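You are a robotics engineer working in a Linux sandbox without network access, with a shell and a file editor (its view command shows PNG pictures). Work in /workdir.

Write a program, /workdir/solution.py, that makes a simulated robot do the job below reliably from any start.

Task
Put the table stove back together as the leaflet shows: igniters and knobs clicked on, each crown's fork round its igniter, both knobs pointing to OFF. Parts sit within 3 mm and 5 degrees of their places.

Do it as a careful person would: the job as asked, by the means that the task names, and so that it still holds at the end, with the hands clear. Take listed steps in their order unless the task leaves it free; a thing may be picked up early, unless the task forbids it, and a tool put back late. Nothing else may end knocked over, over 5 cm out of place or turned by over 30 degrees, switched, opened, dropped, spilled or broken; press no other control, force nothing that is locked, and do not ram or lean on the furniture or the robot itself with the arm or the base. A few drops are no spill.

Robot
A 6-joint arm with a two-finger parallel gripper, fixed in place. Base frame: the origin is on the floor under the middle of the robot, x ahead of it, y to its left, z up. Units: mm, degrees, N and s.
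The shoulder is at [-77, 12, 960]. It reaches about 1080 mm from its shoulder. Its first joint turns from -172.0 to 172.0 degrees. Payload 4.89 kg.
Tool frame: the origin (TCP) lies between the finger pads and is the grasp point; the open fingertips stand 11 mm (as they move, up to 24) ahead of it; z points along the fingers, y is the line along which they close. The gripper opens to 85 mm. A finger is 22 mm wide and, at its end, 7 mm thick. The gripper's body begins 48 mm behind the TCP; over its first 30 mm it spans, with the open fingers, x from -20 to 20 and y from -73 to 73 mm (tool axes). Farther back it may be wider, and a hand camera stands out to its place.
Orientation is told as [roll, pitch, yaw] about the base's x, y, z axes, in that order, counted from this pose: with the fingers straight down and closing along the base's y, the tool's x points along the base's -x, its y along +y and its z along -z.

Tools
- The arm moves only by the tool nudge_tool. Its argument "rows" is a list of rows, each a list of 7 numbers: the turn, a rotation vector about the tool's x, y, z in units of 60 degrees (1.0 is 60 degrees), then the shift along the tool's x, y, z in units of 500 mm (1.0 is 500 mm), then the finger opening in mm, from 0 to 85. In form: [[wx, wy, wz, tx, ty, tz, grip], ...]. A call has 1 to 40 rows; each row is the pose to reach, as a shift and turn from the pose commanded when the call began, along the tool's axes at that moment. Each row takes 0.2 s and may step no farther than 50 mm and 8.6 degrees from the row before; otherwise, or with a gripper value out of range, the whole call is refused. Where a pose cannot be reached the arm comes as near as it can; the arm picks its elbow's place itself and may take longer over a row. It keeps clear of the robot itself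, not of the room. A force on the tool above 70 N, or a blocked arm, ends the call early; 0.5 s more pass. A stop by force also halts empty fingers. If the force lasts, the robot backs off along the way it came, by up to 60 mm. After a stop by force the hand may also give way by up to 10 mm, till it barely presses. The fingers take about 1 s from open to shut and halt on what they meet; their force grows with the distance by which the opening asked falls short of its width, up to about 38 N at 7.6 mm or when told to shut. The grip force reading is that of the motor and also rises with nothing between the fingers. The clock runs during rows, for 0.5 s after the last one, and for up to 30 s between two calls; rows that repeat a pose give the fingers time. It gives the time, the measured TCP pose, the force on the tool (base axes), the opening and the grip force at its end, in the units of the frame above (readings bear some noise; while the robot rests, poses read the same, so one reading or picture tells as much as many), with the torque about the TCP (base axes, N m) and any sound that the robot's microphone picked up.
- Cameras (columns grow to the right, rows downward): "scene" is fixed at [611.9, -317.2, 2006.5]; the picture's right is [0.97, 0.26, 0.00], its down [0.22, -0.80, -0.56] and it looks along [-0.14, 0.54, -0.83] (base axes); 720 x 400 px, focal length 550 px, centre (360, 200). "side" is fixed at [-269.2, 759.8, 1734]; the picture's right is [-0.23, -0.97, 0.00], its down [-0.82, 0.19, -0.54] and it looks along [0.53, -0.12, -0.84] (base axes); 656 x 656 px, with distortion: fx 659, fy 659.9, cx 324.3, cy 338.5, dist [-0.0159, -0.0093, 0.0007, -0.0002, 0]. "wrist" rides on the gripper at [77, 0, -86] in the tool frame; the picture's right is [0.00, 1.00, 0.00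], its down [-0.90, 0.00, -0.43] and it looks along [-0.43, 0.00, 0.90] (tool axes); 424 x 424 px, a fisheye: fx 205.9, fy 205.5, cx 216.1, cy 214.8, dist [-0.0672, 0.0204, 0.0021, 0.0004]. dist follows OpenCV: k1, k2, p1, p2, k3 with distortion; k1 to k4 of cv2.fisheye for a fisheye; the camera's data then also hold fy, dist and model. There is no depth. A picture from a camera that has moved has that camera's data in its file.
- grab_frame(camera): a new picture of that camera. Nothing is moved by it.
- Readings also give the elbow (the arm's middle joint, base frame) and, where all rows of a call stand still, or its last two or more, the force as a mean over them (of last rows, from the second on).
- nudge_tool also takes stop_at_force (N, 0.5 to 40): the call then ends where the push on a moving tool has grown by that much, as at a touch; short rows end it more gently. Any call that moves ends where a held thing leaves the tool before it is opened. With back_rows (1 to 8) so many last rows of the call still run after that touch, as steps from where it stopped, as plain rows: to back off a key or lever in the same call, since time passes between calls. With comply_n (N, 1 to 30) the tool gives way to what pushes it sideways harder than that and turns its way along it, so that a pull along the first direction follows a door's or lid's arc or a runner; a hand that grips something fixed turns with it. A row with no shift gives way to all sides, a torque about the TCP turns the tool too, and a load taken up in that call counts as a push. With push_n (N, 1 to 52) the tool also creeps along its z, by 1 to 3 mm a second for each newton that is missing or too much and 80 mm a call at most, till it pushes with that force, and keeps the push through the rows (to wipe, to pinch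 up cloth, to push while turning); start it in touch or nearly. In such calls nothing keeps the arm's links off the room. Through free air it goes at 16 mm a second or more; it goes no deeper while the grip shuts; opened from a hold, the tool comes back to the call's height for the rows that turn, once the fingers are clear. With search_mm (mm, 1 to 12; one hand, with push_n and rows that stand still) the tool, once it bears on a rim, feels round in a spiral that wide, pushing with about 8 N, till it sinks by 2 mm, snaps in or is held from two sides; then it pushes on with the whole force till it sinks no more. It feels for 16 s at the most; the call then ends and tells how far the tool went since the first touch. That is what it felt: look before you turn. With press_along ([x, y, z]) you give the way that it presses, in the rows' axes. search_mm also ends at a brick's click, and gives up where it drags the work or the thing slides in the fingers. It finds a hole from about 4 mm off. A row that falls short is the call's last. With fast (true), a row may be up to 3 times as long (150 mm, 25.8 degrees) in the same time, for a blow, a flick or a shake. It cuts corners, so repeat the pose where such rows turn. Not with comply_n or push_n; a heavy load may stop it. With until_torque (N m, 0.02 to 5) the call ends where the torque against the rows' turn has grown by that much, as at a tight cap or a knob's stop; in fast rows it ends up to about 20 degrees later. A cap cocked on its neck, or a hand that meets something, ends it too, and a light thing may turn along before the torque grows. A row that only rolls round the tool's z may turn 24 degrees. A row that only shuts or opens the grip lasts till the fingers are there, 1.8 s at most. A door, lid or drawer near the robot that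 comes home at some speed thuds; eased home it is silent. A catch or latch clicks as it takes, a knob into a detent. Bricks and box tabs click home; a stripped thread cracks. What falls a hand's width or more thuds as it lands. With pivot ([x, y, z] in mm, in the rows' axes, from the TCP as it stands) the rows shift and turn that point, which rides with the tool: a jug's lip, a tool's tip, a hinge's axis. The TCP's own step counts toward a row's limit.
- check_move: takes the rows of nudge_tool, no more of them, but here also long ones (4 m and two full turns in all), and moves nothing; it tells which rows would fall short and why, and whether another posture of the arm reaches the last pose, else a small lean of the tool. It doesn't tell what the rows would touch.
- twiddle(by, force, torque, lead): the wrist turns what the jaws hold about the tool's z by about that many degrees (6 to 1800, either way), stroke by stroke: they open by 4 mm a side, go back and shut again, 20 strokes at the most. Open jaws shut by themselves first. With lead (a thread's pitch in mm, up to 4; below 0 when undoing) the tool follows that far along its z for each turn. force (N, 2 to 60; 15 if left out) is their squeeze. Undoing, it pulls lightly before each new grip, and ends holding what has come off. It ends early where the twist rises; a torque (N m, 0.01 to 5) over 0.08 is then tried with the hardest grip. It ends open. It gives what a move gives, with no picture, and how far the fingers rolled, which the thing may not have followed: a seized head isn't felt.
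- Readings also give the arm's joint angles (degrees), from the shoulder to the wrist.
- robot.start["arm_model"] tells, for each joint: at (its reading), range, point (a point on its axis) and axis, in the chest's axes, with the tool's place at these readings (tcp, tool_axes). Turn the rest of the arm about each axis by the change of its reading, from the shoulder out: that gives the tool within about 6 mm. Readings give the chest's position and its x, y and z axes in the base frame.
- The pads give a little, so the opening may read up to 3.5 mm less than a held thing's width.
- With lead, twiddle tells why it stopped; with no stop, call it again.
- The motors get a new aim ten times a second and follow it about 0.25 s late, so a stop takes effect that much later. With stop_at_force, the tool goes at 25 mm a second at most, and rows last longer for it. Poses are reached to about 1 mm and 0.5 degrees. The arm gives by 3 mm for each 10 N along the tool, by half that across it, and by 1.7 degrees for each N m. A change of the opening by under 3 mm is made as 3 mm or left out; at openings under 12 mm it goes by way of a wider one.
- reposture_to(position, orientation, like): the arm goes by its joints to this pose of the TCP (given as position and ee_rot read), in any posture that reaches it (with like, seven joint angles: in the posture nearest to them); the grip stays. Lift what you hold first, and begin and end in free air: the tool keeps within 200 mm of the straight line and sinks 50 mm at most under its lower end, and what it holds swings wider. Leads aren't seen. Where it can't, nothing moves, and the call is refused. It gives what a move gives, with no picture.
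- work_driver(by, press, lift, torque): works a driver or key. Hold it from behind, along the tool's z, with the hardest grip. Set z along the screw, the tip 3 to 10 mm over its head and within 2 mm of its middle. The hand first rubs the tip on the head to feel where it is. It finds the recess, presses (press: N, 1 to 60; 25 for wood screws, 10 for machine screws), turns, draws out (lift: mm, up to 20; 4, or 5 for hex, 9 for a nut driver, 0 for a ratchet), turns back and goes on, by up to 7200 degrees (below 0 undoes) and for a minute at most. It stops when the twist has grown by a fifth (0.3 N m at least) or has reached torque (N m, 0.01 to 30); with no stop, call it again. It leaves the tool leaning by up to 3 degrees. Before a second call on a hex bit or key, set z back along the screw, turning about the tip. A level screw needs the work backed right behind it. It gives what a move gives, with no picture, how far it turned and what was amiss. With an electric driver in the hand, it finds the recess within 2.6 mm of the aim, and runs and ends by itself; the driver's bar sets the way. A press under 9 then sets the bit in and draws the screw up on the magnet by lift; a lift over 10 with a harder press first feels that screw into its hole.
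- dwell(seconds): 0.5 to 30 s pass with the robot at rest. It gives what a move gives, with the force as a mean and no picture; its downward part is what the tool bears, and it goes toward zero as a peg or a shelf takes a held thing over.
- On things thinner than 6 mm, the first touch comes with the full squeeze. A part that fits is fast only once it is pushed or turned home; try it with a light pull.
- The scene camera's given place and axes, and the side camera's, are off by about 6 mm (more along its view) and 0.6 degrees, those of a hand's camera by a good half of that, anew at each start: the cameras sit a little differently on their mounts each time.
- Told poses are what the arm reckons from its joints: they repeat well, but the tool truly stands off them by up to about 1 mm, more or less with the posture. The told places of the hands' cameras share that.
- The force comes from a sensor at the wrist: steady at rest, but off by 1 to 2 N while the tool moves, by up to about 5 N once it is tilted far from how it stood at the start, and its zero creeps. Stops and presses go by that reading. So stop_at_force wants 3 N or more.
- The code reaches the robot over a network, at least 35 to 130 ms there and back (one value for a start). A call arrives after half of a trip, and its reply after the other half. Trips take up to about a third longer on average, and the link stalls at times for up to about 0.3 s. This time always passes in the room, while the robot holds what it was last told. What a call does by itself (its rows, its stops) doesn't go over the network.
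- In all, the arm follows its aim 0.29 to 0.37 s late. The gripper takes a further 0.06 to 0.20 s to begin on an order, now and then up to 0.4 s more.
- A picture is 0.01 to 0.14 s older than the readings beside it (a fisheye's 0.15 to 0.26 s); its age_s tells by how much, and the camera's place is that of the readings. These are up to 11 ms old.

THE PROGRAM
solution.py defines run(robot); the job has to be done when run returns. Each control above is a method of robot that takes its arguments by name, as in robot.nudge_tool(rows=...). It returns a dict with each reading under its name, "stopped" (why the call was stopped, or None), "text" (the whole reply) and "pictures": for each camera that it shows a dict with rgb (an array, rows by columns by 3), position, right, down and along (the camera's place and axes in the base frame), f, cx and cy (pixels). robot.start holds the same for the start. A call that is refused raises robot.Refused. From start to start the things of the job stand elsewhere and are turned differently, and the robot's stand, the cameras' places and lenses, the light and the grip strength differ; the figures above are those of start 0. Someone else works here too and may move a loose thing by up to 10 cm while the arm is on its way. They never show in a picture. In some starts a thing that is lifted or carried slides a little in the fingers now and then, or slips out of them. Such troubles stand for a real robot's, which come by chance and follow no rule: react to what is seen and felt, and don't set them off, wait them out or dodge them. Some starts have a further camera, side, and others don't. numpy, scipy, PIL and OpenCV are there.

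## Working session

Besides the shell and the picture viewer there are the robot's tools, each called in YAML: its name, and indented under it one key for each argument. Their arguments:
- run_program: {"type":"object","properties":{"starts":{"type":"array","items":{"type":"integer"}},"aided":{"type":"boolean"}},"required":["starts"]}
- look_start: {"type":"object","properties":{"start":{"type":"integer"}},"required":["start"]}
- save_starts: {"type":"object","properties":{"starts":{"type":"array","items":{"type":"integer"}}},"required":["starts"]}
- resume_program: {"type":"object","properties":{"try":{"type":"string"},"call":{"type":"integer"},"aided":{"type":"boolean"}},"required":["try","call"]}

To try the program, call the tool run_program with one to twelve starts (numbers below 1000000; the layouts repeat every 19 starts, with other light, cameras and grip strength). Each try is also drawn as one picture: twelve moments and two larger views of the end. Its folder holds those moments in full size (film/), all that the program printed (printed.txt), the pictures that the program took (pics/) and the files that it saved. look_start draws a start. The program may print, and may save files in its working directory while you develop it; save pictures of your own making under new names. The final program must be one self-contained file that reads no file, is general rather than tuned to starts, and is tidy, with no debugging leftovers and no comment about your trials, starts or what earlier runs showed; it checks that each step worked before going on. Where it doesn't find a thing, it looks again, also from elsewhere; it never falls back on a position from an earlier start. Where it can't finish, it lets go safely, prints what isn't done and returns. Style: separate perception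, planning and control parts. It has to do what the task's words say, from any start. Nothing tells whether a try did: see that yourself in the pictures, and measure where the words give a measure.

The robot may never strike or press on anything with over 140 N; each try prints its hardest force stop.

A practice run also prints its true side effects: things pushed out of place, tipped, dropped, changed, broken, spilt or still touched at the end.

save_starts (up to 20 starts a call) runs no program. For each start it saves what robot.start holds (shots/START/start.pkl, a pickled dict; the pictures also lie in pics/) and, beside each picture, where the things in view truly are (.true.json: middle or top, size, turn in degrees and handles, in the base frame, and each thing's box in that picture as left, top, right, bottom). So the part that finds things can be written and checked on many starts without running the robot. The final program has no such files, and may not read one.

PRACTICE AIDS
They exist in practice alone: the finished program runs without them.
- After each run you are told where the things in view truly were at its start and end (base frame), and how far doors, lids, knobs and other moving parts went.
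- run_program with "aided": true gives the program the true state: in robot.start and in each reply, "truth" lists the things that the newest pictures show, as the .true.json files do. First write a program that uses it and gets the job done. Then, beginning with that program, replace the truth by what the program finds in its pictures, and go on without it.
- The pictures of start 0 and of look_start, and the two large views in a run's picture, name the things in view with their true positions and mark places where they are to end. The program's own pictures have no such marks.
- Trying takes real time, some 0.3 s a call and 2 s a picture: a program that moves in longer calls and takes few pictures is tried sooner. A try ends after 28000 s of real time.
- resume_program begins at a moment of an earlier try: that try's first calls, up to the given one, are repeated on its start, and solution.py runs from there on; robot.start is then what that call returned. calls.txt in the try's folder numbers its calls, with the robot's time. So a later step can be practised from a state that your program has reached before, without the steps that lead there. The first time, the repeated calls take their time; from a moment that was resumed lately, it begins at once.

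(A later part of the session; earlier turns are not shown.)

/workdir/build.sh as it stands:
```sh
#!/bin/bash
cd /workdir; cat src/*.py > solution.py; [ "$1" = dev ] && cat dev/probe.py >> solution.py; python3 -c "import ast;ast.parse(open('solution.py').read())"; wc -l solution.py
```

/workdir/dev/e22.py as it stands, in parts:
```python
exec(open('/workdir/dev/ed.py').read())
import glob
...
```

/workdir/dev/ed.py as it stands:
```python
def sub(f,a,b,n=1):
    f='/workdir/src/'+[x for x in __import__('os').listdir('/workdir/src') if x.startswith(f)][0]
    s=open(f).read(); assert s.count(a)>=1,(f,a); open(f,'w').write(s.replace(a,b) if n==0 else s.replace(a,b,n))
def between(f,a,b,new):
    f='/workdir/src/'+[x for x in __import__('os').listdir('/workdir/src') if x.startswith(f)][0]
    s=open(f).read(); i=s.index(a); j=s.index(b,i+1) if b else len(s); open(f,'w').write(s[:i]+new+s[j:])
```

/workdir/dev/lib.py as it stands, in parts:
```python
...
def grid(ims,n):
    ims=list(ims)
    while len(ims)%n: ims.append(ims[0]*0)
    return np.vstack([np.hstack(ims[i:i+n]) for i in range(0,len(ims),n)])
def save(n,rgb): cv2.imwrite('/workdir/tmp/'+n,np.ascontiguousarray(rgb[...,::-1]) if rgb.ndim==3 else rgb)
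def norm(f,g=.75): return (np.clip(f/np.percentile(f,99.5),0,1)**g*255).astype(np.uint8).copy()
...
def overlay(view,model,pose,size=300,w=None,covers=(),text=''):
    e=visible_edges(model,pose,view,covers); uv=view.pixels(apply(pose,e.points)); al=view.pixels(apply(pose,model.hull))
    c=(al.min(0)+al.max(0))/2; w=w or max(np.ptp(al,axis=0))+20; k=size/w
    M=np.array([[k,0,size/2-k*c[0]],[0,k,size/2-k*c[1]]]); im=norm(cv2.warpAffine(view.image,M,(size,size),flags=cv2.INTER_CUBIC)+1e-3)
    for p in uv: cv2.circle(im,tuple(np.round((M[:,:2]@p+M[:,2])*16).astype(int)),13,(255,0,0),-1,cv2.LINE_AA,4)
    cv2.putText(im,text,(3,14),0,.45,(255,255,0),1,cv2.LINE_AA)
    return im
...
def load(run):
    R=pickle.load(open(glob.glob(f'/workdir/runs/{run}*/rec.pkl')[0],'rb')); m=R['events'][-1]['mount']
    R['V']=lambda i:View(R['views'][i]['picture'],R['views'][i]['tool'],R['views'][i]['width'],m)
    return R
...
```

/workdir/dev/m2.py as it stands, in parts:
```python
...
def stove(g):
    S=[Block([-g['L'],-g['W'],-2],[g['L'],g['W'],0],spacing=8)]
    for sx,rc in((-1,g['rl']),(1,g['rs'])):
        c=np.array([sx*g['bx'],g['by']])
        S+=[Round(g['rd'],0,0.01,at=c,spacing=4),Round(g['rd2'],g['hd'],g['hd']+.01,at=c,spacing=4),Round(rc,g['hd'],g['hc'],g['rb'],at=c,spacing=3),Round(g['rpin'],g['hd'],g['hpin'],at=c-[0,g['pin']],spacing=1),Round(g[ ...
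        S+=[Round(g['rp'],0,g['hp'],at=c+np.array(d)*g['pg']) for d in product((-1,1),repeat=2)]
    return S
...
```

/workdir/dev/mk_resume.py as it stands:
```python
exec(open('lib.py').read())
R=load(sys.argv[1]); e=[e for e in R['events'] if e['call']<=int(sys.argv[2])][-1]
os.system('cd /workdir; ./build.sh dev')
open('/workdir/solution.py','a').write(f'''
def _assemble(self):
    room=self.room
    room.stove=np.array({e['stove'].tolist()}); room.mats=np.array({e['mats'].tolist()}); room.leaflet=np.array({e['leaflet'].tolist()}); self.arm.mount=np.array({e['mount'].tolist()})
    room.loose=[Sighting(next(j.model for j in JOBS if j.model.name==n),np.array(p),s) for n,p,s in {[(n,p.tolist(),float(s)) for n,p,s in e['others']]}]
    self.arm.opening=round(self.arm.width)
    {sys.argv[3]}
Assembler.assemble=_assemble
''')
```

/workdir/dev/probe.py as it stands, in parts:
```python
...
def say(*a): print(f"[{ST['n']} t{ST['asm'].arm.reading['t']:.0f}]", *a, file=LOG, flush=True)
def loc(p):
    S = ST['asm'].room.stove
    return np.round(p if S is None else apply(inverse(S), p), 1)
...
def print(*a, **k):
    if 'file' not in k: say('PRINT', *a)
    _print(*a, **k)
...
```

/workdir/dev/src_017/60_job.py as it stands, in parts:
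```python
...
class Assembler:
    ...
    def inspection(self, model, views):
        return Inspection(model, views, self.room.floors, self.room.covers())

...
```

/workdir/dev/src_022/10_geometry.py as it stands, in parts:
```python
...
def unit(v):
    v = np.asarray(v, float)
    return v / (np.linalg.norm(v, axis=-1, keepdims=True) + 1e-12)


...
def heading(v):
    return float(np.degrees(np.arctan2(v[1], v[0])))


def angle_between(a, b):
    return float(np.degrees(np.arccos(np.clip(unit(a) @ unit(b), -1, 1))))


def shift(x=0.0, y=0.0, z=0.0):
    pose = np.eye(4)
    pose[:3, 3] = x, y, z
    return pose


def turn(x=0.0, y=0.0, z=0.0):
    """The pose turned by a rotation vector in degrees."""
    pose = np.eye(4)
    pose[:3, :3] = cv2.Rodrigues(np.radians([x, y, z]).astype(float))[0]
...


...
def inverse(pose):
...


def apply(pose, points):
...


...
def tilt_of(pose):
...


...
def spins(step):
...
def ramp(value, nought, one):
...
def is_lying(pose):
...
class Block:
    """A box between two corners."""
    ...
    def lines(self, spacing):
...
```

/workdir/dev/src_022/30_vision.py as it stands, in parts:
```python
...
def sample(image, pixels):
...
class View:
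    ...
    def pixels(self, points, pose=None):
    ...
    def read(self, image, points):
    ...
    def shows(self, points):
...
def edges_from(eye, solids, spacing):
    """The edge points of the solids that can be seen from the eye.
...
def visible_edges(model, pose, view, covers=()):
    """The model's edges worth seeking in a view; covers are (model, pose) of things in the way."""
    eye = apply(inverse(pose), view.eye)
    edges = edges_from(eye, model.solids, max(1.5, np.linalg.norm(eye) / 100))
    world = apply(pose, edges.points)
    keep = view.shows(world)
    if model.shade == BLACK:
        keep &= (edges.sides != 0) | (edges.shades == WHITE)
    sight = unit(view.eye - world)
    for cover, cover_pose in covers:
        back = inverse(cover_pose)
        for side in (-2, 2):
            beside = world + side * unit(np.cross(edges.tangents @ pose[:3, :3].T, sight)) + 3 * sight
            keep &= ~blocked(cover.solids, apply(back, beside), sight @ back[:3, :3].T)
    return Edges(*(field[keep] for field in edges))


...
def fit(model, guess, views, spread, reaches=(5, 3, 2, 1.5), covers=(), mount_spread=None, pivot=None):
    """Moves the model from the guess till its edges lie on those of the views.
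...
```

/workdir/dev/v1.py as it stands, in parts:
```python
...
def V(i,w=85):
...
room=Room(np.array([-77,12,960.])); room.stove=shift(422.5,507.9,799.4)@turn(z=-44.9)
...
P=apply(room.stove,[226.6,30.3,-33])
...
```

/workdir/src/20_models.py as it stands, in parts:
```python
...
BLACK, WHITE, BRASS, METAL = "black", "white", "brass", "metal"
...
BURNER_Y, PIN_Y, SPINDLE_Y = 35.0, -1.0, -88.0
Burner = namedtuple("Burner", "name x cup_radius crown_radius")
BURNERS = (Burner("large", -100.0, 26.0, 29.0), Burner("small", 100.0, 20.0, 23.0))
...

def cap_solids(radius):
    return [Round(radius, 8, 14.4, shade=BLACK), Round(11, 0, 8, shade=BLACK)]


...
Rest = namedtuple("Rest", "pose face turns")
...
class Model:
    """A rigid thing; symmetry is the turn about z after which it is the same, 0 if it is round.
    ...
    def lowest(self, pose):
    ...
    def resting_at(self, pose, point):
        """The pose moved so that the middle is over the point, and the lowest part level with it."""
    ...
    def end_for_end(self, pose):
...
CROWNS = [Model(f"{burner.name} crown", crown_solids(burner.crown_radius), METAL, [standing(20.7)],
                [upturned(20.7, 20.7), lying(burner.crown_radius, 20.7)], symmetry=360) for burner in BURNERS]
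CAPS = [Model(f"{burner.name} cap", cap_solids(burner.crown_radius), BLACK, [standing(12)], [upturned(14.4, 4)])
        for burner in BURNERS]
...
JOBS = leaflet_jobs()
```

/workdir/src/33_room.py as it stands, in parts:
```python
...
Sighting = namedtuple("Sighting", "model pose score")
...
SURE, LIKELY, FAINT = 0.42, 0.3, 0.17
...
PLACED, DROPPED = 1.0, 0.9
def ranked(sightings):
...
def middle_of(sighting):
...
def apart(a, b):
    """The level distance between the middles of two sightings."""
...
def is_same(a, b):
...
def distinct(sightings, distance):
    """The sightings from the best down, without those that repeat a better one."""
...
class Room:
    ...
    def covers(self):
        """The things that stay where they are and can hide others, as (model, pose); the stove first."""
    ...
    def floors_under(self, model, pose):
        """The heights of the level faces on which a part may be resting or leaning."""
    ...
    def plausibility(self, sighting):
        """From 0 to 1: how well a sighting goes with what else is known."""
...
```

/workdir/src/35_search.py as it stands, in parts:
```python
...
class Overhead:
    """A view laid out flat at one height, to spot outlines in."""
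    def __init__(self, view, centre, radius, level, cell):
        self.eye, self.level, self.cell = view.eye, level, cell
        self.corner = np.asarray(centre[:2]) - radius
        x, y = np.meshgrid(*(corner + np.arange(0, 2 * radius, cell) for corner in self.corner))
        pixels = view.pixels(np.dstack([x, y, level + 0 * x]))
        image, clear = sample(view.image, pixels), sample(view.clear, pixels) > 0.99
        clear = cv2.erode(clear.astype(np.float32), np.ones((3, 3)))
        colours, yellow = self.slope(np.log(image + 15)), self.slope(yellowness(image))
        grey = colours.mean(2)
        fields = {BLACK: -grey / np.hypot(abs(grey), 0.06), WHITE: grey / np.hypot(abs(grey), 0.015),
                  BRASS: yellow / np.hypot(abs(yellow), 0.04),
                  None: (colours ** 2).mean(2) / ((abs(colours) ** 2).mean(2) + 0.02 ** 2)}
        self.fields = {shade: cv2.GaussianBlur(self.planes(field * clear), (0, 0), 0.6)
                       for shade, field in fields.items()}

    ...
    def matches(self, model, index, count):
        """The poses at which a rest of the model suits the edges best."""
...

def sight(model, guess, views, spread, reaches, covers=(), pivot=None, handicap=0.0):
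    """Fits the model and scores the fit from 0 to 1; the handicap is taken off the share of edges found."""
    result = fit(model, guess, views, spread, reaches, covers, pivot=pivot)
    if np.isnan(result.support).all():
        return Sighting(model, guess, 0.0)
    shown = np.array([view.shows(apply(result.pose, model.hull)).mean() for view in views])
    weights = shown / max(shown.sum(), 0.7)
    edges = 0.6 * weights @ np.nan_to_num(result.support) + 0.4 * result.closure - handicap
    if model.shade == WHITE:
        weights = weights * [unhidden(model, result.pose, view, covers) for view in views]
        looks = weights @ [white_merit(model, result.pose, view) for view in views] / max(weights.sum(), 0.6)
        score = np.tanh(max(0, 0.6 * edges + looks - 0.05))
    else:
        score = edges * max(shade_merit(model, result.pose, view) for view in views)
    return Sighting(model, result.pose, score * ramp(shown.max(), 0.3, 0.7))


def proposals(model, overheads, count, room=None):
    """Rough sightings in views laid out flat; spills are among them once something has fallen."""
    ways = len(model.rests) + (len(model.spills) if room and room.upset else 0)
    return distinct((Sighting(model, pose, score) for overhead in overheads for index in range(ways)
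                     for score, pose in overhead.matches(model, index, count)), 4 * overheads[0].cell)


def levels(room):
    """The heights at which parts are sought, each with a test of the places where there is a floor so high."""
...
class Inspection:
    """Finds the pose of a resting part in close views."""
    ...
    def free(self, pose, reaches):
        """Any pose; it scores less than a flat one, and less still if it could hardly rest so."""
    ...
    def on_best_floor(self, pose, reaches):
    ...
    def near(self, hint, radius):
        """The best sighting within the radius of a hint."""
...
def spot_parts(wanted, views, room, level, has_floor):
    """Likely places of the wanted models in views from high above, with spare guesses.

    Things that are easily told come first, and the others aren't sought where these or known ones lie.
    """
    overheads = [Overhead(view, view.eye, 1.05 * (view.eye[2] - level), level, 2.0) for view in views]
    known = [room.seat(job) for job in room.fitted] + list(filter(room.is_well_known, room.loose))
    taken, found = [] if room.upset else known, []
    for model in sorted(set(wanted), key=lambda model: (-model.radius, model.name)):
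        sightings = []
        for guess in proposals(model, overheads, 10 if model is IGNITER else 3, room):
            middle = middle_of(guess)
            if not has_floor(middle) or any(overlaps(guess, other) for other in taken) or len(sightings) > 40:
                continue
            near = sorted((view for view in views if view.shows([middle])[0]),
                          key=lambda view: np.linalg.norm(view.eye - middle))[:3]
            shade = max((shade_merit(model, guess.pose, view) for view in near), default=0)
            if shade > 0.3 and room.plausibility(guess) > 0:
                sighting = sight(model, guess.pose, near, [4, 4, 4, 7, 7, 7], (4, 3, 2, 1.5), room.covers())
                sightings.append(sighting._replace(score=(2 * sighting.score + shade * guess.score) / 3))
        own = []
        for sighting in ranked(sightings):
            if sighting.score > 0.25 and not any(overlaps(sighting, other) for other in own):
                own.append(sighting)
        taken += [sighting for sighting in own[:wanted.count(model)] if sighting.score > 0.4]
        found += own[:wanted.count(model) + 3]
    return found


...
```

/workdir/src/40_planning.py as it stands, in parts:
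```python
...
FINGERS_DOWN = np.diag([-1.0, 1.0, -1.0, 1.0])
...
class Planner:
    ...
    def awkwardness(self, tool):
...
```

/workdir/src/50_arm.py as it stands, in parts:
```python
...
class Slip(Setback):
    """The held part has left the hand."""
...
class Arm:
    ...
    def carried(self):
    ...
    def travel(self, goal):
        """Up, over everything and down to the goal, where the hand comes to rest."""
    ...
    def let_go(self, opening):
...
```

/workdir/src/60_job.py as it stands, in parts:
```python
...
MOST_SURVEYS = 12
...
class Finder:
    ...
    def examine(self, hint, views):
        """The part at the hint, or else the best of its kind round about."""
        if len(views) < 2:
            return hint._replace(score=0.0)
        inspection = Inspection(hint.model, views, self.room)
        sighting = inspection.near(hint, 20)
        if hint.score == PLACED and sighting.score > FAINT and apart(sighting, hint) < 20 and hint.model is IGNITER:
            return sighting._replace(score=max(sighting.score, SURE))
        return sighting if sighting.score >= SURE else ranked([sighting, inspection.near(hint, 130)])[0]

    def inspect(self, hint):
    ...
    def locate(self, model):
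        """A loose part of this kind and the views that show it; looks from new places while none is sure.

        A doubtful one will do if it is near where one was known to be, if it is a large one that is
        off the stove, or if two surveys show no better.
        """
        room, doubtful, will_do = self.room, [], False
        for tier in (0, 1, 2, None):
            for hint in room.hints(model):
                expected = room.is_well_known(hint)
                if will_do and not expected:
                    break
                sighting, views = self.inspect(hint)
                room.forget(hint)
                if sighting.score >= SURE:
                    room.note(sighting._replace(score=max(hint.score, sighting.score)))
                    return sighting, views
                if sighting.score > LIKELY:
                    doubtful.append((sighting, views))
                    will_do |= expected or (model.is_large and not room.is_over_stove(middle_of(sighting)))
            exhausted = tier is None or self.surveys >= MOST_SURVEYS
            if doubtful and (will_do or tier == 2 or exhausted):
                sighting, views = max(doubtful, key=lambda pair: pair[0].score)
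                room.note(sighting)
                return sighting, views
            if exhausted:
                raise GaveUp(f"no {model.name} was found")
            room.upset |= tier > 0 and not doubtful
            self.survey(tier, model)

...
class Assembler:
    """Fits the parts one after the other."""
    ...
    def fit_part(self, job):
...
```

View /workdir/tmp/v1.png

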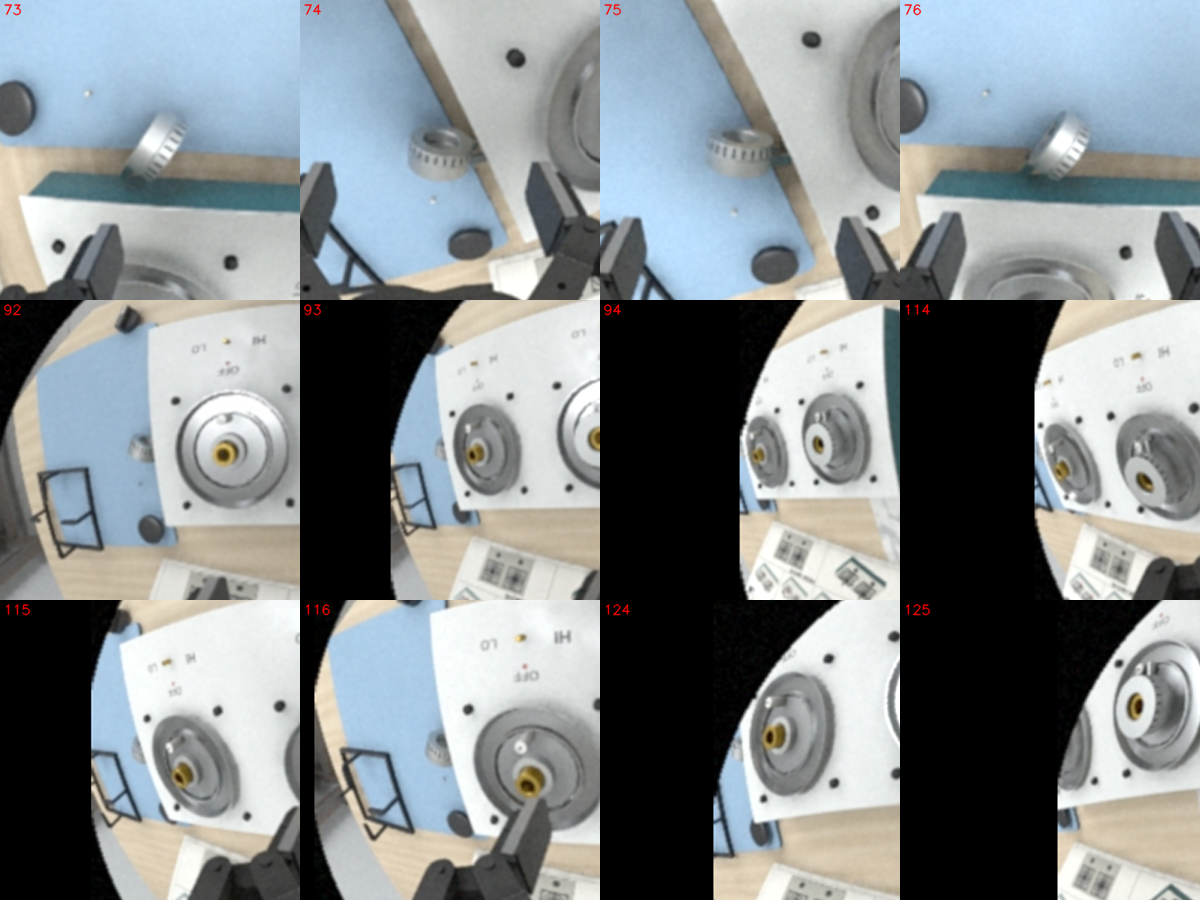

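```bash
cd /workdir/dev && cat > v2.py <<'EOF'
exec(open('v1.py').read().split("if __name__")[0])
M=CROWNS[1]
hint=Sighting(M,shift(*apply(room.stove,[222,-14,-52])),DROPPED)
A=[V(73),V(74)]; B=[V(75),V(76)]
t=time.time(); I=Inspection(M,A,room); s=I.near(hint,130); print('A',s.score,apply(inverse(room.stove),middle_of(s)),tilt_of(s.pose),time.time()-t,Block.lines.cache_info(),resource.getrusage(0).ru_maxrss/1e3)
pickle.dump(s.pose,open('/workdir/tmp/c139.pkl','wb'))
print('floors',room.floors_under(M,s.pose),M.lowest(s.pose),'plaus',room.plausibility(s))
for n,vs in (('A',A),('B',B),('AB',A+B)):
    I=Inspection(M,vs,room); r=fit(M,s.pose,vs,[4,4,4,8,8,8],(4,3,2,1.5),room.covers())
    print(n,'flat',I.on_best_floor(s.pose,(3,2,1.5,1.5)).score,'free',I.free(s.pose,(4,3,2,1.5)).score,r.support,r.closure,M.lowest(r.pose),tilt_of(r.pose))
t=time.time(); s2=Inspection(M,B,room).near(s,20); print('B near',s2.score,apply(inverse(room.stove),middle_of(s2)),tilt_of(s2.pose),time.time()-t,Block.lines.cache_info(),resource.getrusage(0).ru_maxrss/1e3)
save('v2.png',grid([overlay(v,M,p,300,covers=room.covers()) for p in (s.pose,r.pose) for v in A+B],4))
EOF
python3 v2.py
```

```text
A 0.27998291972429 [84.53  7.51 30.39] 90.00269807540919 68.74854922294617 CacheInfo(hits=3292, misses=9805, maxsize=None, currsize=9805) 247.952
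floors [799.4 802.4 806.8 815.9 830.4] 806.7952465071694 plaus 0.85
A flat 0.27639147969593386 free 0.23075011980435173 [ nan 0.38] 0.2631677171865179 806.8581269207174 91.21031293877017
B flat 0.14947307973868765 free 0.10310378515596885 [0.28  nan] 0.040632211552444605 805.0563683758842 88.94874619235797
AB flat 0.2050837345098967 free 0.1486541473791598 [ nan 0.36 0.24  nan] 0.13760165156549645 806.8016319399567 88.89114524078032
B near 0.22516761229113946 [78.99  8.38 23.01] 89.99995703013164 68.45069670677185 CacheInfo(hits=5472, misses=19769, maxsize=None, currsize=19769) 289.816
```

View /workdir/tmp/v2.png

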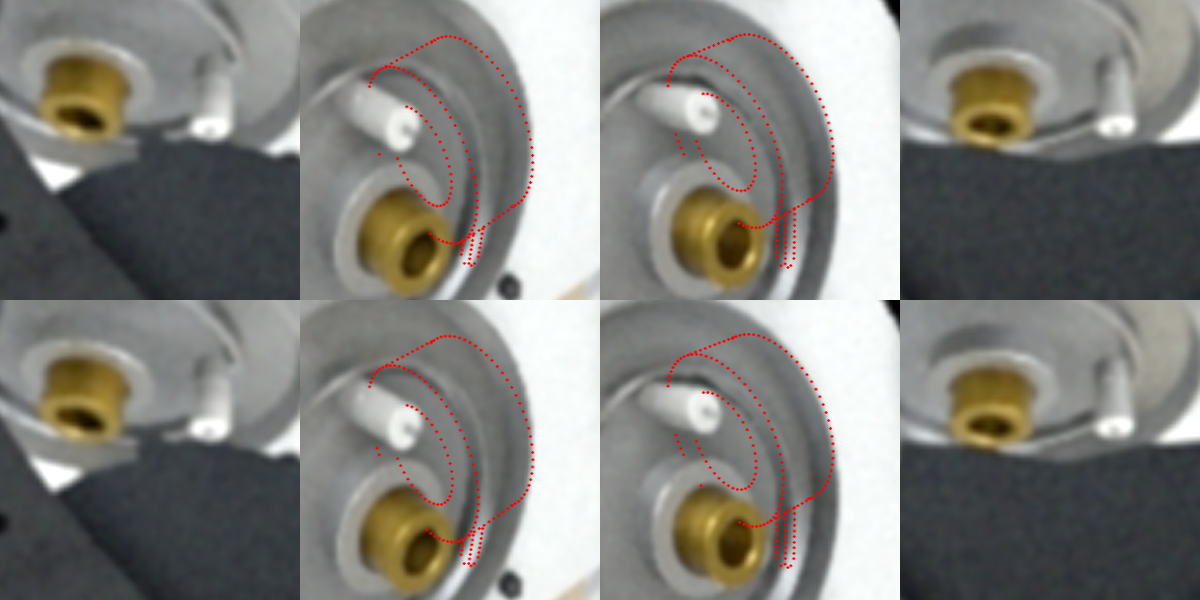

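```bash
cd /workdir/dev && cat > v3.py <<'EOF'
exec(open('v1.py').read().split("if __name__")[0])
M=CROWNS[1]
A=[V(73),V(74)]; B=[V(75),V(76)]
L=lambda s:apply(inverse(room.stove),middle_of(s))
for n,vs in (('A',A),('B',B)):
  for level,has in levels(room)[:1]:
    ov=[Overhead(v,P,130+M.radius,level,1.2) for v in vs]
    I=Inspection(M,vs,room)
    for g in proposals(M,ov,4,room)[:14]: print(n,'%.2f'%g.score,L(g),'%.0f'%tilt_of(g.pose),'%.0f'%heading((inverse(room.stove)@g.pose)[:3,2]),'%.2f'%room.plausibility(g), has(middle_of(g)))
I=Inspection(M,A+B,room); R=[]
for yaw in range(0,360,15):
  for sp in range(0,360,45):
    p=M.resting_at(room.stove@turn(z=yaw)@turn(y=90)@turn(z=sp),np.r_[P[:2],room.top-56])
    s=sight(M,p,A+B,[4,4,4,8,8,8],(8,6,4,3,2,1.5),room.covers()); R.append(s)
R=ranked(R)
for s in R[:5]: print('%.2f'%s.score,L(s),tilt_of(s.pose),heading((inverse(room.stove)@s.pose)[:3,2]),(inverse(room.stove)@s.pose)[:3,1],room.plausibility(s))
s=R[0]; pickle.dump(s.pose,open('/workdir/tmp/c139.pkl','wb'))
print('floors',room.floors_under(M,s.pose),M.lowest(s.pose))
for n,vs in (('A',A),('B',B),('AB',A+B)):
    I=Inspection(M,vs,room); r=fit(M,s.pose,vs,[4,4,4,8,8,8],(4,3,2,1.5),room.covers())
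    print(n,'flat',I.on_best_floor(s.pose,(3,2,1.5,1.5)).score,'free',I.free(s.pose,(4,3,2,1.5)).score,r.support,r.closure,M.lowest(r.pose),tilt_of(r.pose))
save('v2.png',grid([overlay(v,M,s.pose,300,covers=room.covers()) for v in A+B],4))
EOF
python3 v3.py
```

```text
A 0.63 [257.8  144.78 -45.65] 0 0 1.00 True
A 0.54 [384.93  44.85 -33.  ] 90 90 1.00 True
A 0.53 [229.42 115.72 -33.  ] 90 105 1.00 True
A 0.53 [ 53.29  46.93 -33.  ] 90 135 0.00 False
A 0.52 [348.49  43.39 -33.  ] 90 90 1.00 True
A 0.51 [215.04 140.8  -33.  ] 90 135 1.00 True
A 0.49 [218.81  51.2  -33.  ] 90 45 1.00 True
A 0.48 [127.73  68.06 -33.  ] 90 -150 0.00 False
A 0.48 [ 197.94 -157.55  -33.  ] 90 180 1.00 True
A 0.47 [ 71.73  80.74 -45.65] 0 0 0.00 False
A 0.36 [257.8  144.78 -45.65] 180 45 1.00 True
A 0.35 [ 268.04 -151.73  -45.65] 0 0 1.00 True
A 0.33 [263.93 134.02 -45.65] 0 0 1.00 True
A 0.32 [ 61.73  73.84 -45.65] 0 0 0.00 False
B 0.68 [258.53 145.96 -45.65] 0 0 1.00 True
B 0.54 [252.88 143.46 -45.65] 0 0 1.00 True
B 0.54 [391.03  45.98 -33.  ] 90 90 1.00 True
B 0.54 [371.21  62.81 -33.  ] 90 180 1.00 True
B 0.53 [ 59.71  28.71 -33.  ] 90 150 0.00 False
B 0.53 [ 55.83  -4.11 -33.  ] 90 105 0.00 False
B 0.52 [ 29.19  37.92 -33.  ] 90 45 0.00 False
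B 0.51 [353.62  48.34 -33.  ] 90 90 1.00 True
B 0.49 [230.08 120.31 -33.  ] 90 105 1.00 True
B 0.49 [376.54  44.18 -33.  ] 90 90 1.00 True
B 0.46 [ 69.02  65.05 -45.65] 0 0 0.00 False
B 0.41 [258.53 145.96 -45.65] 180 45 1.00 True
B 0.39 [228.2   18.65 -45.65] 0 0 1.00 True
B 0.35 [249.28 153.69 -45.65] 0 0 1.00 True
0.40 [233.01  24.79 -28.61] 90.32802083734418 -123.0010049077352 [ 0.8  -0.52  0.3 ] 1.0
0.36 [232.97  24.8  -28.62] 90.38004260400939 -122.91108688221087 [ 0.78 -0.5  -0.37] 1.0
0.32 [232.97  24.81 -28.53] 89.71171348802831 56.9068651879419 [ 0.71 -0.46 -0.53] 1.0
0.24 [224.44  30.16 -28.44] 89.49276200949227 57.30748861749189 [ 0.84 -0.54  0.01] 1.0
0.24 [224.51  30.13 -28.43] 90.47950770975623 -122.64689007435004 [ 0.84 -0.54 -0.01] 1.0
floors [739.4 747.4 799.4] 747.7531649752915
A flat 0.46519772294598816 free 0.3975020837374957 [0.55 0.47] 0.3777661259183408 746.9222748125884 90.11097418797652
B flat 0.31500379005158996 free 0.25193203353743837 [0.31 0.37] 0.2761459327205483 746.8513270475252 90.20686718744061
AB flat 0.40768010225865325 free 0.3432634613093685 [0.55 0.47 0.3  0.36] 0.37936651468735955 747.3560285323351 90.2739565349083
```

View /workdir/tmp/v2.png

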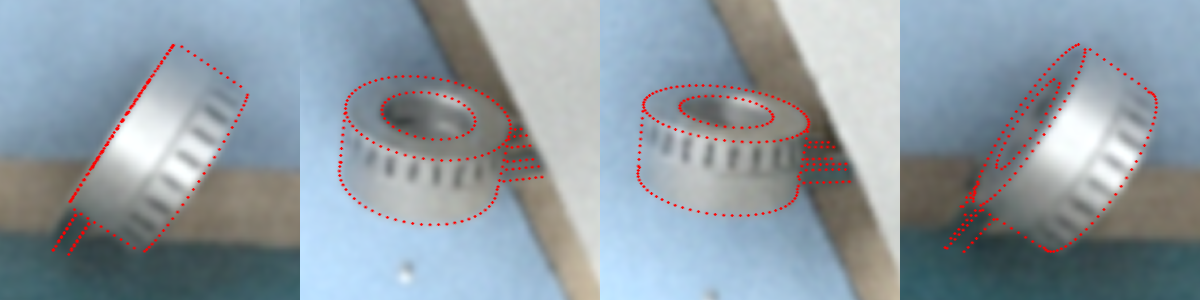

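```bash
cd /workdir && grep -E "examine.*crown.*truetilt ([2-9][0-9]|1[0-9][0-9])" runs/*/log.txt | grep -v 030_start139 | cut -c1-200 | head -30; grep -c "crown has slipped" runs/*/printed.txt | grep -v ":0"; ls runs | wc -l; cd dev; cat > v4.py <<'EOF'
exec(open('v1.py').read().split("if __name__")[0])
M=CROWNS[1]; pose=pickle.load(open('/workdir/tmp/c139.pkl','rb'))
def unroll(v,M,pose):
    a,z=np.meshgrid(np.radians(np.arange(0,360,.4)),np.arange(24,-3,-.25)); r=M.solids[0].radius
    p=np.dstack([r*np.cos(a),r*np.sin(a),z]); eye=apply(inverse(pose),v.eye)
    vis=((eye-p)[...,:2]*p[...,:2]).sum(-1)>0
    return norm(sample(v.image,v.pixels(apply(pose,p)))*vis[...,None]+1e-3)
ims=[unroll(V(i),M,pose) for i in (73,74,75,76)]
for M2 in CROWNS:
    p=room.stove@JOBS[6].seat
ims+= [unroll(V(i),CROWNS[0],room.stove@JOBS[6].seat) for i in (68,69)]
save('v2.png',np.vstack(ims))
EOF
python3 v4.py
```

```text
runs/015_start39/printed.txt:1
runs/022_start103/printed.txt:1
runs/022_start105/printed.txt:1
runs/028_start120/printed.txt:2
runs/030_start139/printed.txt:1
103
```

View /workdir/tmp/v2.png

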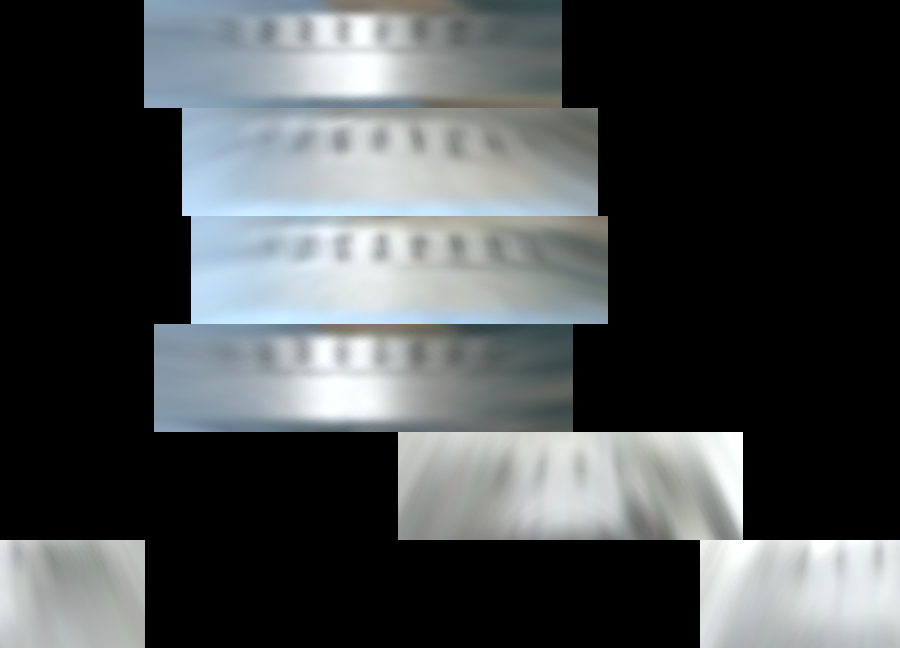

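```bash
cd /workdir && cp -r src dev/src_030 && python3 - <<'EOF'
exec(open('/workdir/dev/ed.py').read())
# cache growth
sub('30','edges = edges_from(eye, model.solids, max(1.5, np.linalg.norm(eye) / 100))','edges = edges_from(eye, model.solids, max(1.5, round(np.linalg.norm(eye) / 100, 1)))')
# models
sub('20','''Burner = namedtuple(''','''SLOT_HEIGHT, SLOT_PITCH = 16.3, 15.0
Burner = namedtuple(''')
sub('20','''def cap_solids(radius):''','''def slot_solids(radius):
    """The flame slots that show on top of a lying crown, as flat bars along x."""
    return [Block([-3, y - 1.1, 0], [3, y + 1.1, 0.1])
            for y in radius * np.sin(np.radians(np.arange(-2.5, 3) * SLOT_PITCH))]


def cap_solids(radius):''')
sub('20','''CAPS = [Model(''','''SLOT_ROWS = {crown: Model("slots", slot_solids(burner.crown_radius), BLACK,
                          [Rest(shift(z=2 * burner.crown_radius), 2 * burner.crown_radius, range(0, 180, 10))])
             for crown, burner in zip(CROWNS, BURNERS)}
CAPS = [Model(''')
sub('35','''def sight(model''','''def slot_merit(crown, pose, view):
    """From 0 to 1: how clearly a crown's flame slots show where they face the camera."""
    eye, radius = apply(inverse(pose), view.eye), crown.solids[0].radius
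    angles = heading(eye) + np.arange(-3, 3, 0.1) * SLOT_PITCH
    points = apply(pose, np.column_stack([radius * np.cos(np.radians(angles)), radius * np.sin(np.radians(angles)),
                                          np.full(len(angles), SLOT_HEIGHT)]))
    shades = np.log(view.read(view.image, points).mean(1) + 10)
    ripple = (shades - np.convolve(shades, np.full(10, 0.1), "same"))[5:-5] * view.shows(points)[5:-5]
    in_step = abs(np.mean(ripple * np.exp(2j * np.pi * angles[5:-5] / SLOT_PITCH)))
    return ramp(in_step / (ripple.std() + 0.01), 0.2, 0.55)


def sight(model''')
sub('35','''    else:
        score = edges * max(shade_merit''','''    elif model in CROWNS and abs(tilt_of(result.pose) - 90) < 30:
        score = edges * (0.5 + weights @ [slot_merit(model, result.pose, view) for view in views])
    else:
        score = edges * max(shade_merit''')
sub('35','''def proposals(model, overheads, count, room=None):
    """Rough sightings in views laid out flat; spills are among them once something has fallen."""
    ways = len(model.rests) + (len(model.spills) if room and room.upset else 0)
    return distinct((Sighting(model, pose, score) for overhead in overheads for index in range(ways)
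                     for score, pose in overhead.matches(model, index, count)), 4 * overheads[0].cell)
''','''def lying_crowns(crown, overhead, count):
    """Rough poses of a crown on its side, by the slots that face the camera; its top may be to either side."""
    for score, row in overhead.matches(SLOT_ROWS[crown], 0, count):
        to_axis = -crown.solids[0].radius * unit(apply(inverse(row), overhead.eye) * [0, 1, 1])
        for flip in spins(180):
            yield score, row @ shift(*to_axis) @ flip @ turn(y=90) @ shift(z=-SLOT_HEIGHT)


def proposals(model, overheads, count, room=None):
    """Rough sightings in views laid out flat; spills are among them once something has fallen."""
    found, upset = [], room is not None and room.upset
    for overhead, index in product(overheads, range(len(model.rests) + upset * len(model.spills))):
        is_on_side = model in CROWNS and is_lying((model.rests + model.spills)[index].pose)
        found += lying_crowns(model, overhead, count) if is_on_side else overhead.matches(model, index, count)
    return distinct((Sighting(model, pose, score) for score, pose in found), 4 * overheads[0].cell)
''')
EOF
cd dev; cat > v5.py <<'EOF'
exec(open('v1.py').read().split("if __name__")[0])
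M=CROWNS[1]; true=Sighting(M,pickle.load(open('/workdir/tmp/c139.pkl','rb')),1)
L=lambda s:apply(inverse(room.stove),middle_of(s))
print('slot merit true',[round(slot_merit(M,true.pose,V(i)),2) for i in (73,74,75,76,77,89,90,91,92,116)],'flipped',[round(slot_merit(M,M.end_for_end(true.pose),V(i)),2) for i in (73,74,75,76)])
level=levels(room)[0][0]
for i in (73,74,75,76):
    ov=Overhead(V(i),P,130+M.radius,level,1.2)
    print(i,[('%.2f'%sc,'%.0f'%apart(Sighting(M,p,0),true),'%.0f'%angle_between(p[:3,2],true.pose[:3,2])) for sc,p in lying_crowns(M,ov,3)])
for i in list(range(88,95))+list(range(113,127)):
    v=V(i)
    if np.linalg.norm((v.eye-P)[:2])>200: continue
    ov=Overhead(v,v.eye,1.05*(v.eye[2]-level),level,2.0)
    print(i,(v.eye-P).round(),'merit %.2f'%slot_merit(M,true.pose,v),[('%.2f'%sc,'%.0f'%apart(Sighting(M,p,0),true),'%.0f'%angle_between(p[:3,2],true.pose[:3,2])) for sc,p in lying_crowns(M,ov,3)])
EOF
python3 v5.py
```

```text
slot merit true [1.0, 1.0, 1.0, 1.0, 0.0, 0.0, 0.68, 0.71, 0.45, 0.8] flipped [0.0, 0.0, 0.0, 0.0]
73 [('0.36', '12', '178'), ('0.36', '4', '2'), ('0.28', '15', '172'), ('0.28', '11', '8'), ('0.28', '20', '178'), ('0.28', '17', '2')]
74 [('0.54', '10', '178'), ('0.54', '3', '2'), ('0.38', '16', '172'), ('0.38', '14', '8'), ('0.36', '12', '168'), ('0.36', '10', '12')]
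75 [('0.56', '11', '178'), ('0.56', '1', '2'), ('0.37', '16', '172'), ('0.37', '13', '8'), ('0.36', '14', '168'), ('0.36', '11', '12')]
76 [('0.37', '13', '172'), ('0.37', '2', '8'), ('0.28', '152', '152'), ('0.28', '154', '28'), ('0.27', '17', '178'), ('0.27', '13', '2')]
91 [-40. -32. 357.] merit 0.71 [('0.22', '280', '102'), ('0.22', '278', '78'), ('0.22', '300', '62'), ('0.22', '289', '118'), ('0.21', '177', '102'), ('0.21', '174', '78')]
117 [-139.  -48.  276.] merit 1.00 [('0.24', '191', '72'), ('0.24', '186', '108'), ('0.22', '124', '52'), ('0.22', '112', '128'), ('0.21', '142', '152'), ('0.21', '143', '28')]
118 [ -26. -161.  277.] merit 1.00 [('0.22', '154', '152'), ('0.22', '155', '28'), ('0.22', '271', '62'), ('0.22', '259', '118'), ('0.21', '144', '52'), ('0.21', '133', '128')]
121 [ 95. -41. 276.] merit 1.00 [('0.22', '270', '62'), ('0.22', '259', '118'), ('0.22', '296', '62'), ('0.22', '286', '118'), ('0.21', '228', '72'), ('0.21', '217', '108')]
122 [-18.  73. 277.] merit 1.00 [('0.23', '234', '112'), ('0.23', '244', '68'), ('0.21', '173', '62'), ('0.21', '165', '118'), ('0.21', '20', '168'), ('0.21', '15', '12')]
```

```bash
cd /workdir && python3 - <<'EOF'
exec(open('/workdir/dev/ed.py').read())
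sub('35','''        self.eye, self.level, self.cell = view.eye, level, cell
''','''        self.view, self.eye, self.level, self.cell = view, view.eye, level, cell
''')
between('35','def lying_crowns(','def proposals(','''def lying_crowns(crown, overhead, count):
    """Rough poses of a crown on its side, by the slots that face the camera; its top may be to either side."""
    for match, row in overhead.matches(SLOT_ROWS[crown], 0, count):
        to_axis = -crown.solids[0].radius * unit(apply(inverse(row), overhead.eye) * [0, 1, 1])
        poses = [row @ shift(*to_axis) @ flip @ turn(y=90) @ shift(z=-SLOT_HEIGHT) for flip in spins(180)]
        score = (match + slot_merit(crown, poses[0], overhead.view)) / 2
        yield from ((score, pose) for pose in poses)


''')
sub('35','''    overheads = [Overhead(view, view.eye, 1.05 * (view.eye[2] - level), level, 2.0) for view in views]
''','''    cell = 1.2 if room.upset and set(wanted) <= set(CROWNS) else 2.0
    overheads = [Overhead(view, view.eye, 1.05 * (view.eye[2] - level), level, cell) for view in views]
''')
EOF
cd dev; sed -i 's/level,2.0)/level,1.2)/' v5.py; cat >> v5.py <<'EOF'
for n,idx in (('survey0',range(90,95)),('survey1',range(113,127))):
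    t=time.time(); vs=[V(i) for i in idx]
    found=ranked(s for lv,h in levels(room) for s in spot_parts([M],vs,room,lv,h))
    print(n,[('%.2f'%s.score,'%.0f'%apart(s,true),'%.0f'%tilt_of(s.pose)) for s in distinct(found,15)[:7]],time.time()-t)
hint=Sighting(M,shift(*apply(room.stove,[222,-14,-52])),DROPPED)
for idx,h,r in (((73,74),hint,20),((73,74),hint,130),((75,76),true,20),((78,79),Sighting(M,shift(*apply(room.stove,[376,81,-52])),.4),20),((103,104),Sighting(M,shift(*apply(room.stove,[93,34,10])),.4),20),((145,146),Sighting(M,shift(*apply(room.stove,[99,30,16])),.4),20)):
    t=time.time(); s=Inspection(M,[V(i) for i in idx],room).near(h,r); print(idx,r,'%.2f'%s.score,L(s),'tilt %.0f'%tilt_of(s.pose),'axis %.0f'%angle_between(s.pose[:3,2],true.pose[:3,2]),'roll %.0f'%angle_between(s.pose[:3,1],true.pose[:3,1]),'%.0fs'%(time.time()-t),Block.lines.cache_info().currsize)
EOF
python3 v5.py
```

```text
slot merit true [1.0, 1.0, 1.0, 1.0, 0.0, 0.0, 0.68, 0.71, 0.45, 0.8] flipped [0.0, 0.0, 0.0, 0.0]
73 [('0.68', '12', '178'), ('0.68', '4', '2'), ('0.51', '15', '172'), ('0.51', '11', '8'), ('0.42', '20', '178'), ('0.42', '17', '2')]
74 [('0.77', '10', '178'), ('0.77', '3', '2'), ('0.59', '16', '172'), ('0.59', '14', '8'), ('0.57', '12', '168'), ('0.57', '10', '12')]
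75 [('0.78', '11', '178'), ('0.78', '1', '2'), ('0.42', '16', '172'), ('0.42', '13', '8'), ('0.55', '14', '168'), ('0.55', '11', '12')]
76 [('0.69', '13', '172'), ('0.69', '2', '8'), ('0.21', '152', '152'), ('0.21', '154', '28'), ('0.15', '17', '178'), ('0.15', '13', '2')]
91 [-40. -32. 357.] merit 0.71 [('0.12', '232', '152'), ('0.12', '243', '28'), ('0.11', '182', '112'), ('0.11', '181', '68'), ('0.11', '139', '62'), ('0.11', '128', '118')]
117 [-139.  -48.  276.] merit 1.00 [('0.67', '10', '178'), ('0.67', '2', '2'), ('0.46', '13', '162'), ('0.46', '9', '18'), ('0.41', '167', '142'), ('0.41', '162', '38')]
118 [ -26. -161.  277.] merit 1.00 [('0.18', '147', '62'), ('0.18', '136', '118'), ('0.11', '154', '152'), ('0.11', '155', '28'), ('0.11', '243', '142'), ('0.11', '231', '38')]
121 [ 95. -41. 276.] merit 1.00 [('0.65', '12', '172'), ('0.65', '0', '8'), ('0.52', '17', '172'), ('0.52', '12', '8'), ('0.13', '270', '62'), ('0.13', '258', '118')]
122 [-18.  73. 277.] merit 1.00 [('0.67', '11', '172'), ('0.67', '5', '8'), ('0.56', '16', '178'), ('0.56', '10', '2'), ('0.34', '20', '168'), ('0.34', '14', '12')]
survey0 [('0.43', '129', '9'), ('0.37', '354', '6'), ('0.34', '136', '2'), ('0.29', '517', '7'), ('0.29', '171', '7'), ('0.28', '187', '9'), ('0.27', '308', '6')] 16.97112250328064
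survey1 [('0.59', '0', '91'), ('0.41', '128', '9'), ('0.35', '137', '7'), ('0.31', '356', '4'), ('0.29', '520', '4'), ('0.29', '198', '2')] 29.149206399917603
(73, 74) 20 0.72 [232.98  24.84 -28.45] tilt 90 axis 0 roll 17 13s 153
(73, 74) 130 0.72 [232.98  24.84 -28.45] tilt 90 axis 0 roll 17 22s 153
(75, 76) 20 0.49 [233.09  24.54 -28.82] tilt 90 axis 0 roll 16 39s 165
(78, 79) 20 0.16 [395.4  139.94 -41.64] tilt 0 axis 90 roll 163 24s 165
(103, 104) 20 0.32 [96.24 27.97 24.94] tilt 144 axis 79 roll 131 52s 185
(145, 146) 20 0.31 [91.7  22.38 38.31] tilt 50 axis 118 roll 75 53s 193
```

```bash
cd /workdir && python3 - <<'EOF'
exec(open('/workdir/dev/ed.py').read())
sub('35','''    elif model in CROWNS and abs(tilt_of(result.pose) - 90) < 30:
''','''    elif model in CROWNS and 35 < tilt_of(result.pose) < 150:
''')
sub('60','''        return sighting if sighting.score >= SURE else ranked([sighting, inspection.near(hint, 130)])[0]
''','''        if sighting.score >= SURE:
            return sighting
        other = inspection.near(hint, 130)
        confirmed = sighting.score > LIKELY and hint.score != DROPPED
        if confirmed and other.score < SURE and not is_same(other, sighting):
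            return sighting
        return ranked([sighting, other])[0]
''')
EOF
cat > dev/drop.txt <<'EOF'
global MOVES_PER_PART, MOST_SURVEYS
    MOVES_PER_PART=100; MOST_SURVEYS=4
    room.fitted=JOBS[:FIRST]; room.clicked=set(JOBS[:2]); rng=np.random.default_rng(SEED); left={j:COUNT for j in JOBS[FIRST:LAST]}; old=Assembler.insert
    def insert(s, job):
        if not left.get(job): return old(s, job)
        left[job]-=1
        for _ in range(2000):
            spot=apply(room.stove,[rng.choice([-1,1])*rng.uniform(235,290),rng.uniform(-40,60),rng.uniform(20,90)])
            tool=shift(*spot)@turn(z=rng.uniform(0,360))@FINGERS_DOWN@turn(y=rng.choice([-1,1])*rng.uniform(*LEAN))
            if s.planner.awkwardness(tool)<8: break
        s.arm.travel(tool); m,p=s.arm.held.model,middle_of(s.arm.carried); say('DROP',loc(p),tilt_of(s.arm.carried.pose)); s.arm.let_go(85); raise Slip(m,p)
    Assembler.insert=insert
    for job in JOBS[FIRST:LAST]: self.fit_part(job)
EOF
grep -n "=====" runs/030_start138/log.txt | cut -c1-80
cat > dev/mk_drop.sh <<'EOF'
#!/bin/bash
# run call first last count seed lean
cd /workdir/dev; python3 mk_resume.py $1 $2 "$(sed "s/FIRST/$3/g; s/LAST/$4/g; s/COUNT/$5/; s/SEED/$6/; s/LEAN/($7)/" drop.txt)"
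EOF
chmod +x dev/mk_drop.sh
```

```text
3:[28 t47] ===== large burner's igniter
28:[98 t205] ===== small burner's igniter
53:[170 t352] ===== large burner's drip ring
61:[195 t425] ===== small burner's drip ring
69:[220 t499] ===== large burner's mixer tube
77:[243 t546] ===== small burner's mixer tube
86:[267 t598] ===== large burner's crown
94:[291 t669] ===== small burner's crown
102:[315 t728] ===== large burner's cap
110:[342 t778] ===== small burner's cap
118:[366 t824] ===== large burner's pan support
126:[388 t874] ===== small burner's pan support
134:[411 t925] ===== large burner's knob
144:[438 t990] ===== small burner's knob
```

```bash
cd /workdir && dev/mk_drop.sh 030_start138 267 6 8 4 1 "45,65" && tail -22 solution.py | cut -c1-150
```

```text
2212 solution.py
    finally:
        pickle.dump(REC, open('rec.pkl', 'wb'))

def _assemble(self):
    room=self.room
    room.stove=np.array([[0.7076960426967446, 0.7065170277435237, 2.5686515601999322e-05, 458.1972969803649], [-0.7065170166853131, 0.7076960372515884
    room.loose=[Sighting(next(j.model for j in JOBS if j.model.name==n),np.array(p),s) for n,p,s in [('large cap', [[0.9999922121334122, -0.0001158217
    self.arm.opening=round(self.arm.width)
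    global MOVES_PER_PART, MOST_SURVEYS
    MOVES_PER_PART=100; MOST_SURVEYS=4
    room.fitted=JOBS[:6]; room.clicked=set(JOBS[:2]); rng=np.random.default_rng(1); left={j:4 for j in JOBS[6:8]}; old=Assembler.insert
    def insert(s, job):
        if not left.get(job): return old(s, job)
        left[job]-=1
        for _ in range(2000):
            spot=apply(room.stove,[rng.choice([-1,1])*rng.uniform(235,290),rng.uniform(-40,60),rng.uniform(20,90)])
            tool=shift(*spot)@turn(z=rng.uniform(0,360))@FINGERS_DOWN@turn(y=rng.choice([-1,1])*rng.uniform(*(45,65)))
            if s.planner.awkwardness(tool)<8: break
        s.arm.travel(tool); m,p=s.arm.held.model,middle_of(s.arm.carried); say('DROP',loc(p),tilt_of(s.arm.carried.pose)); s.arm.let_go(85); raise Sli
    Assembler.insert=insert
    for job in JOBS[6:8]: self.fit_part(job)
Assembler.assemble=_assemble
```

resume_program:
  try: "030_start138"
  call: 267
  aided: true

```text
start 138: the program ran to its end; ended at 833 s after 91 calls; force stops 0; side effects: none; picture: runs/031_start138/film.png
truly, at the start (base frame, mm): table stove middle [458.0, 614.0, 778.0], turned -45.0 degrees; drip ring middle [115.0, 851.0, 754.0], turned -45.0 degrees; mixer tube middle [225.0, 762.0, 761.0], turned -45.0 degrees; large burner crown middle [291.0, 831.0, 758.0], turned -9.0 degrees; large burner cap middle [390.0, 938.0, 756.0], turned 64.0 degrees; pan support middle [238.0, 973.0, 777.0], turned -45.0 degrees; drip ring middle [702.0, 235.0, 754.0], turned 88.0 degrees; mixer tube middle [605.0, 390.0, 761.0], turned 149.0 degrees; small burner crown middle [655.0, 429.0, 758.0], turned -45.0 degrees; small burner cap middle [753.0, 527.0, 756.0], turned -45.0 degrees; pan support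 middle [895.0, 411.0, 775.0], turned -144.0 degrees; igniter middle [207.0, 816.0, 753.0], turned 98.0 degrees; stove knob middle [177.0, 721.0, 761.0], turned -80.0 degrees; igniter middle [682.0, 500.0, 753.0], turned 67.0 degrees; stove knob middle [492.0, 340.0, 758.0], turned -133.0 degrees; blue drying board middle [723.0, 370.0, 748.0], turned -45.0 degrees
truly, at the end (base frame, mm): table stove middle [458.0, 614.0, 778.0], turned -45.0 degrees; drip ring middle [554.0, 569.0, 806.0], turned -90.0 degrees; mixer tube middle [553.0, 568.0, 818.0], turned -68.0 degrees; large burner crown middle [358.0, 837.0, 758.0], turned 99.0 degrees; large burner cap middle [390.0, 938.0, 756.0], turned 64.0 degrees; pan support middle [238.0, 973.0, 777.0], turned -45.0 degrees; drip ring middle [412.0, 709.0, 806.0], turned 131.0 degrees; mixer tube middle [412.0, 709.0, 818.0], turned -83.0 degrees; small burner crown middle [656.0, 431.0, 758.0], turned -46.0 degrees; small burner cap middle [753.0, 527.0, 756.0], turned -45.0 degrees; pan support middle [895.0, 411.0, 775.0], turned -144.0 degrees; igniter middle [387.0, 684.0, 819.0], turned -143.0 degrees; stove knob middle [177.0, 721.0, 761.0], turned -80.0 degrees; igniter middle [528.0, 542.0, 819.0], turned -129.0 degrees; stove knob middle [492.0, 340.0, 758.0], turned -133.0 degrees; grey drying board middle [214.0, 879.0, 748.0], turned -45.0 degrees
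large burner's crown: the large crown has slipped out of the fingers
large burner's crown: the large crown has slipped out of the fingers
large burner's crown: the large crown has slipped out of the fingers
s(wanted, views, room, level, has_floor))
                    ~~~~~~~~~~^^^^^^^^^^^^^^^^^^^^^^^^^^^^^^^^^^^^^^^
  File "solution.py", line 1151, in spot_parts
    for guess in proposals(model, overheads, 10 if model is IGNITER else 3, room):
                 ~~~~~~~~~^^^^^^^^^^^^^^^^^^^^^^^^^^^^^^^^^^^^^^^^^^^^^^^^^^^^^^^
  File "solution.py", line 1014, in proposals
    return distinct((Sighting(model, pose, score) for score, pose in found), 4 * overheads[0].cell)
                                                                                 ~~~~~~~~~^^^
IndexError: list index out of range
```

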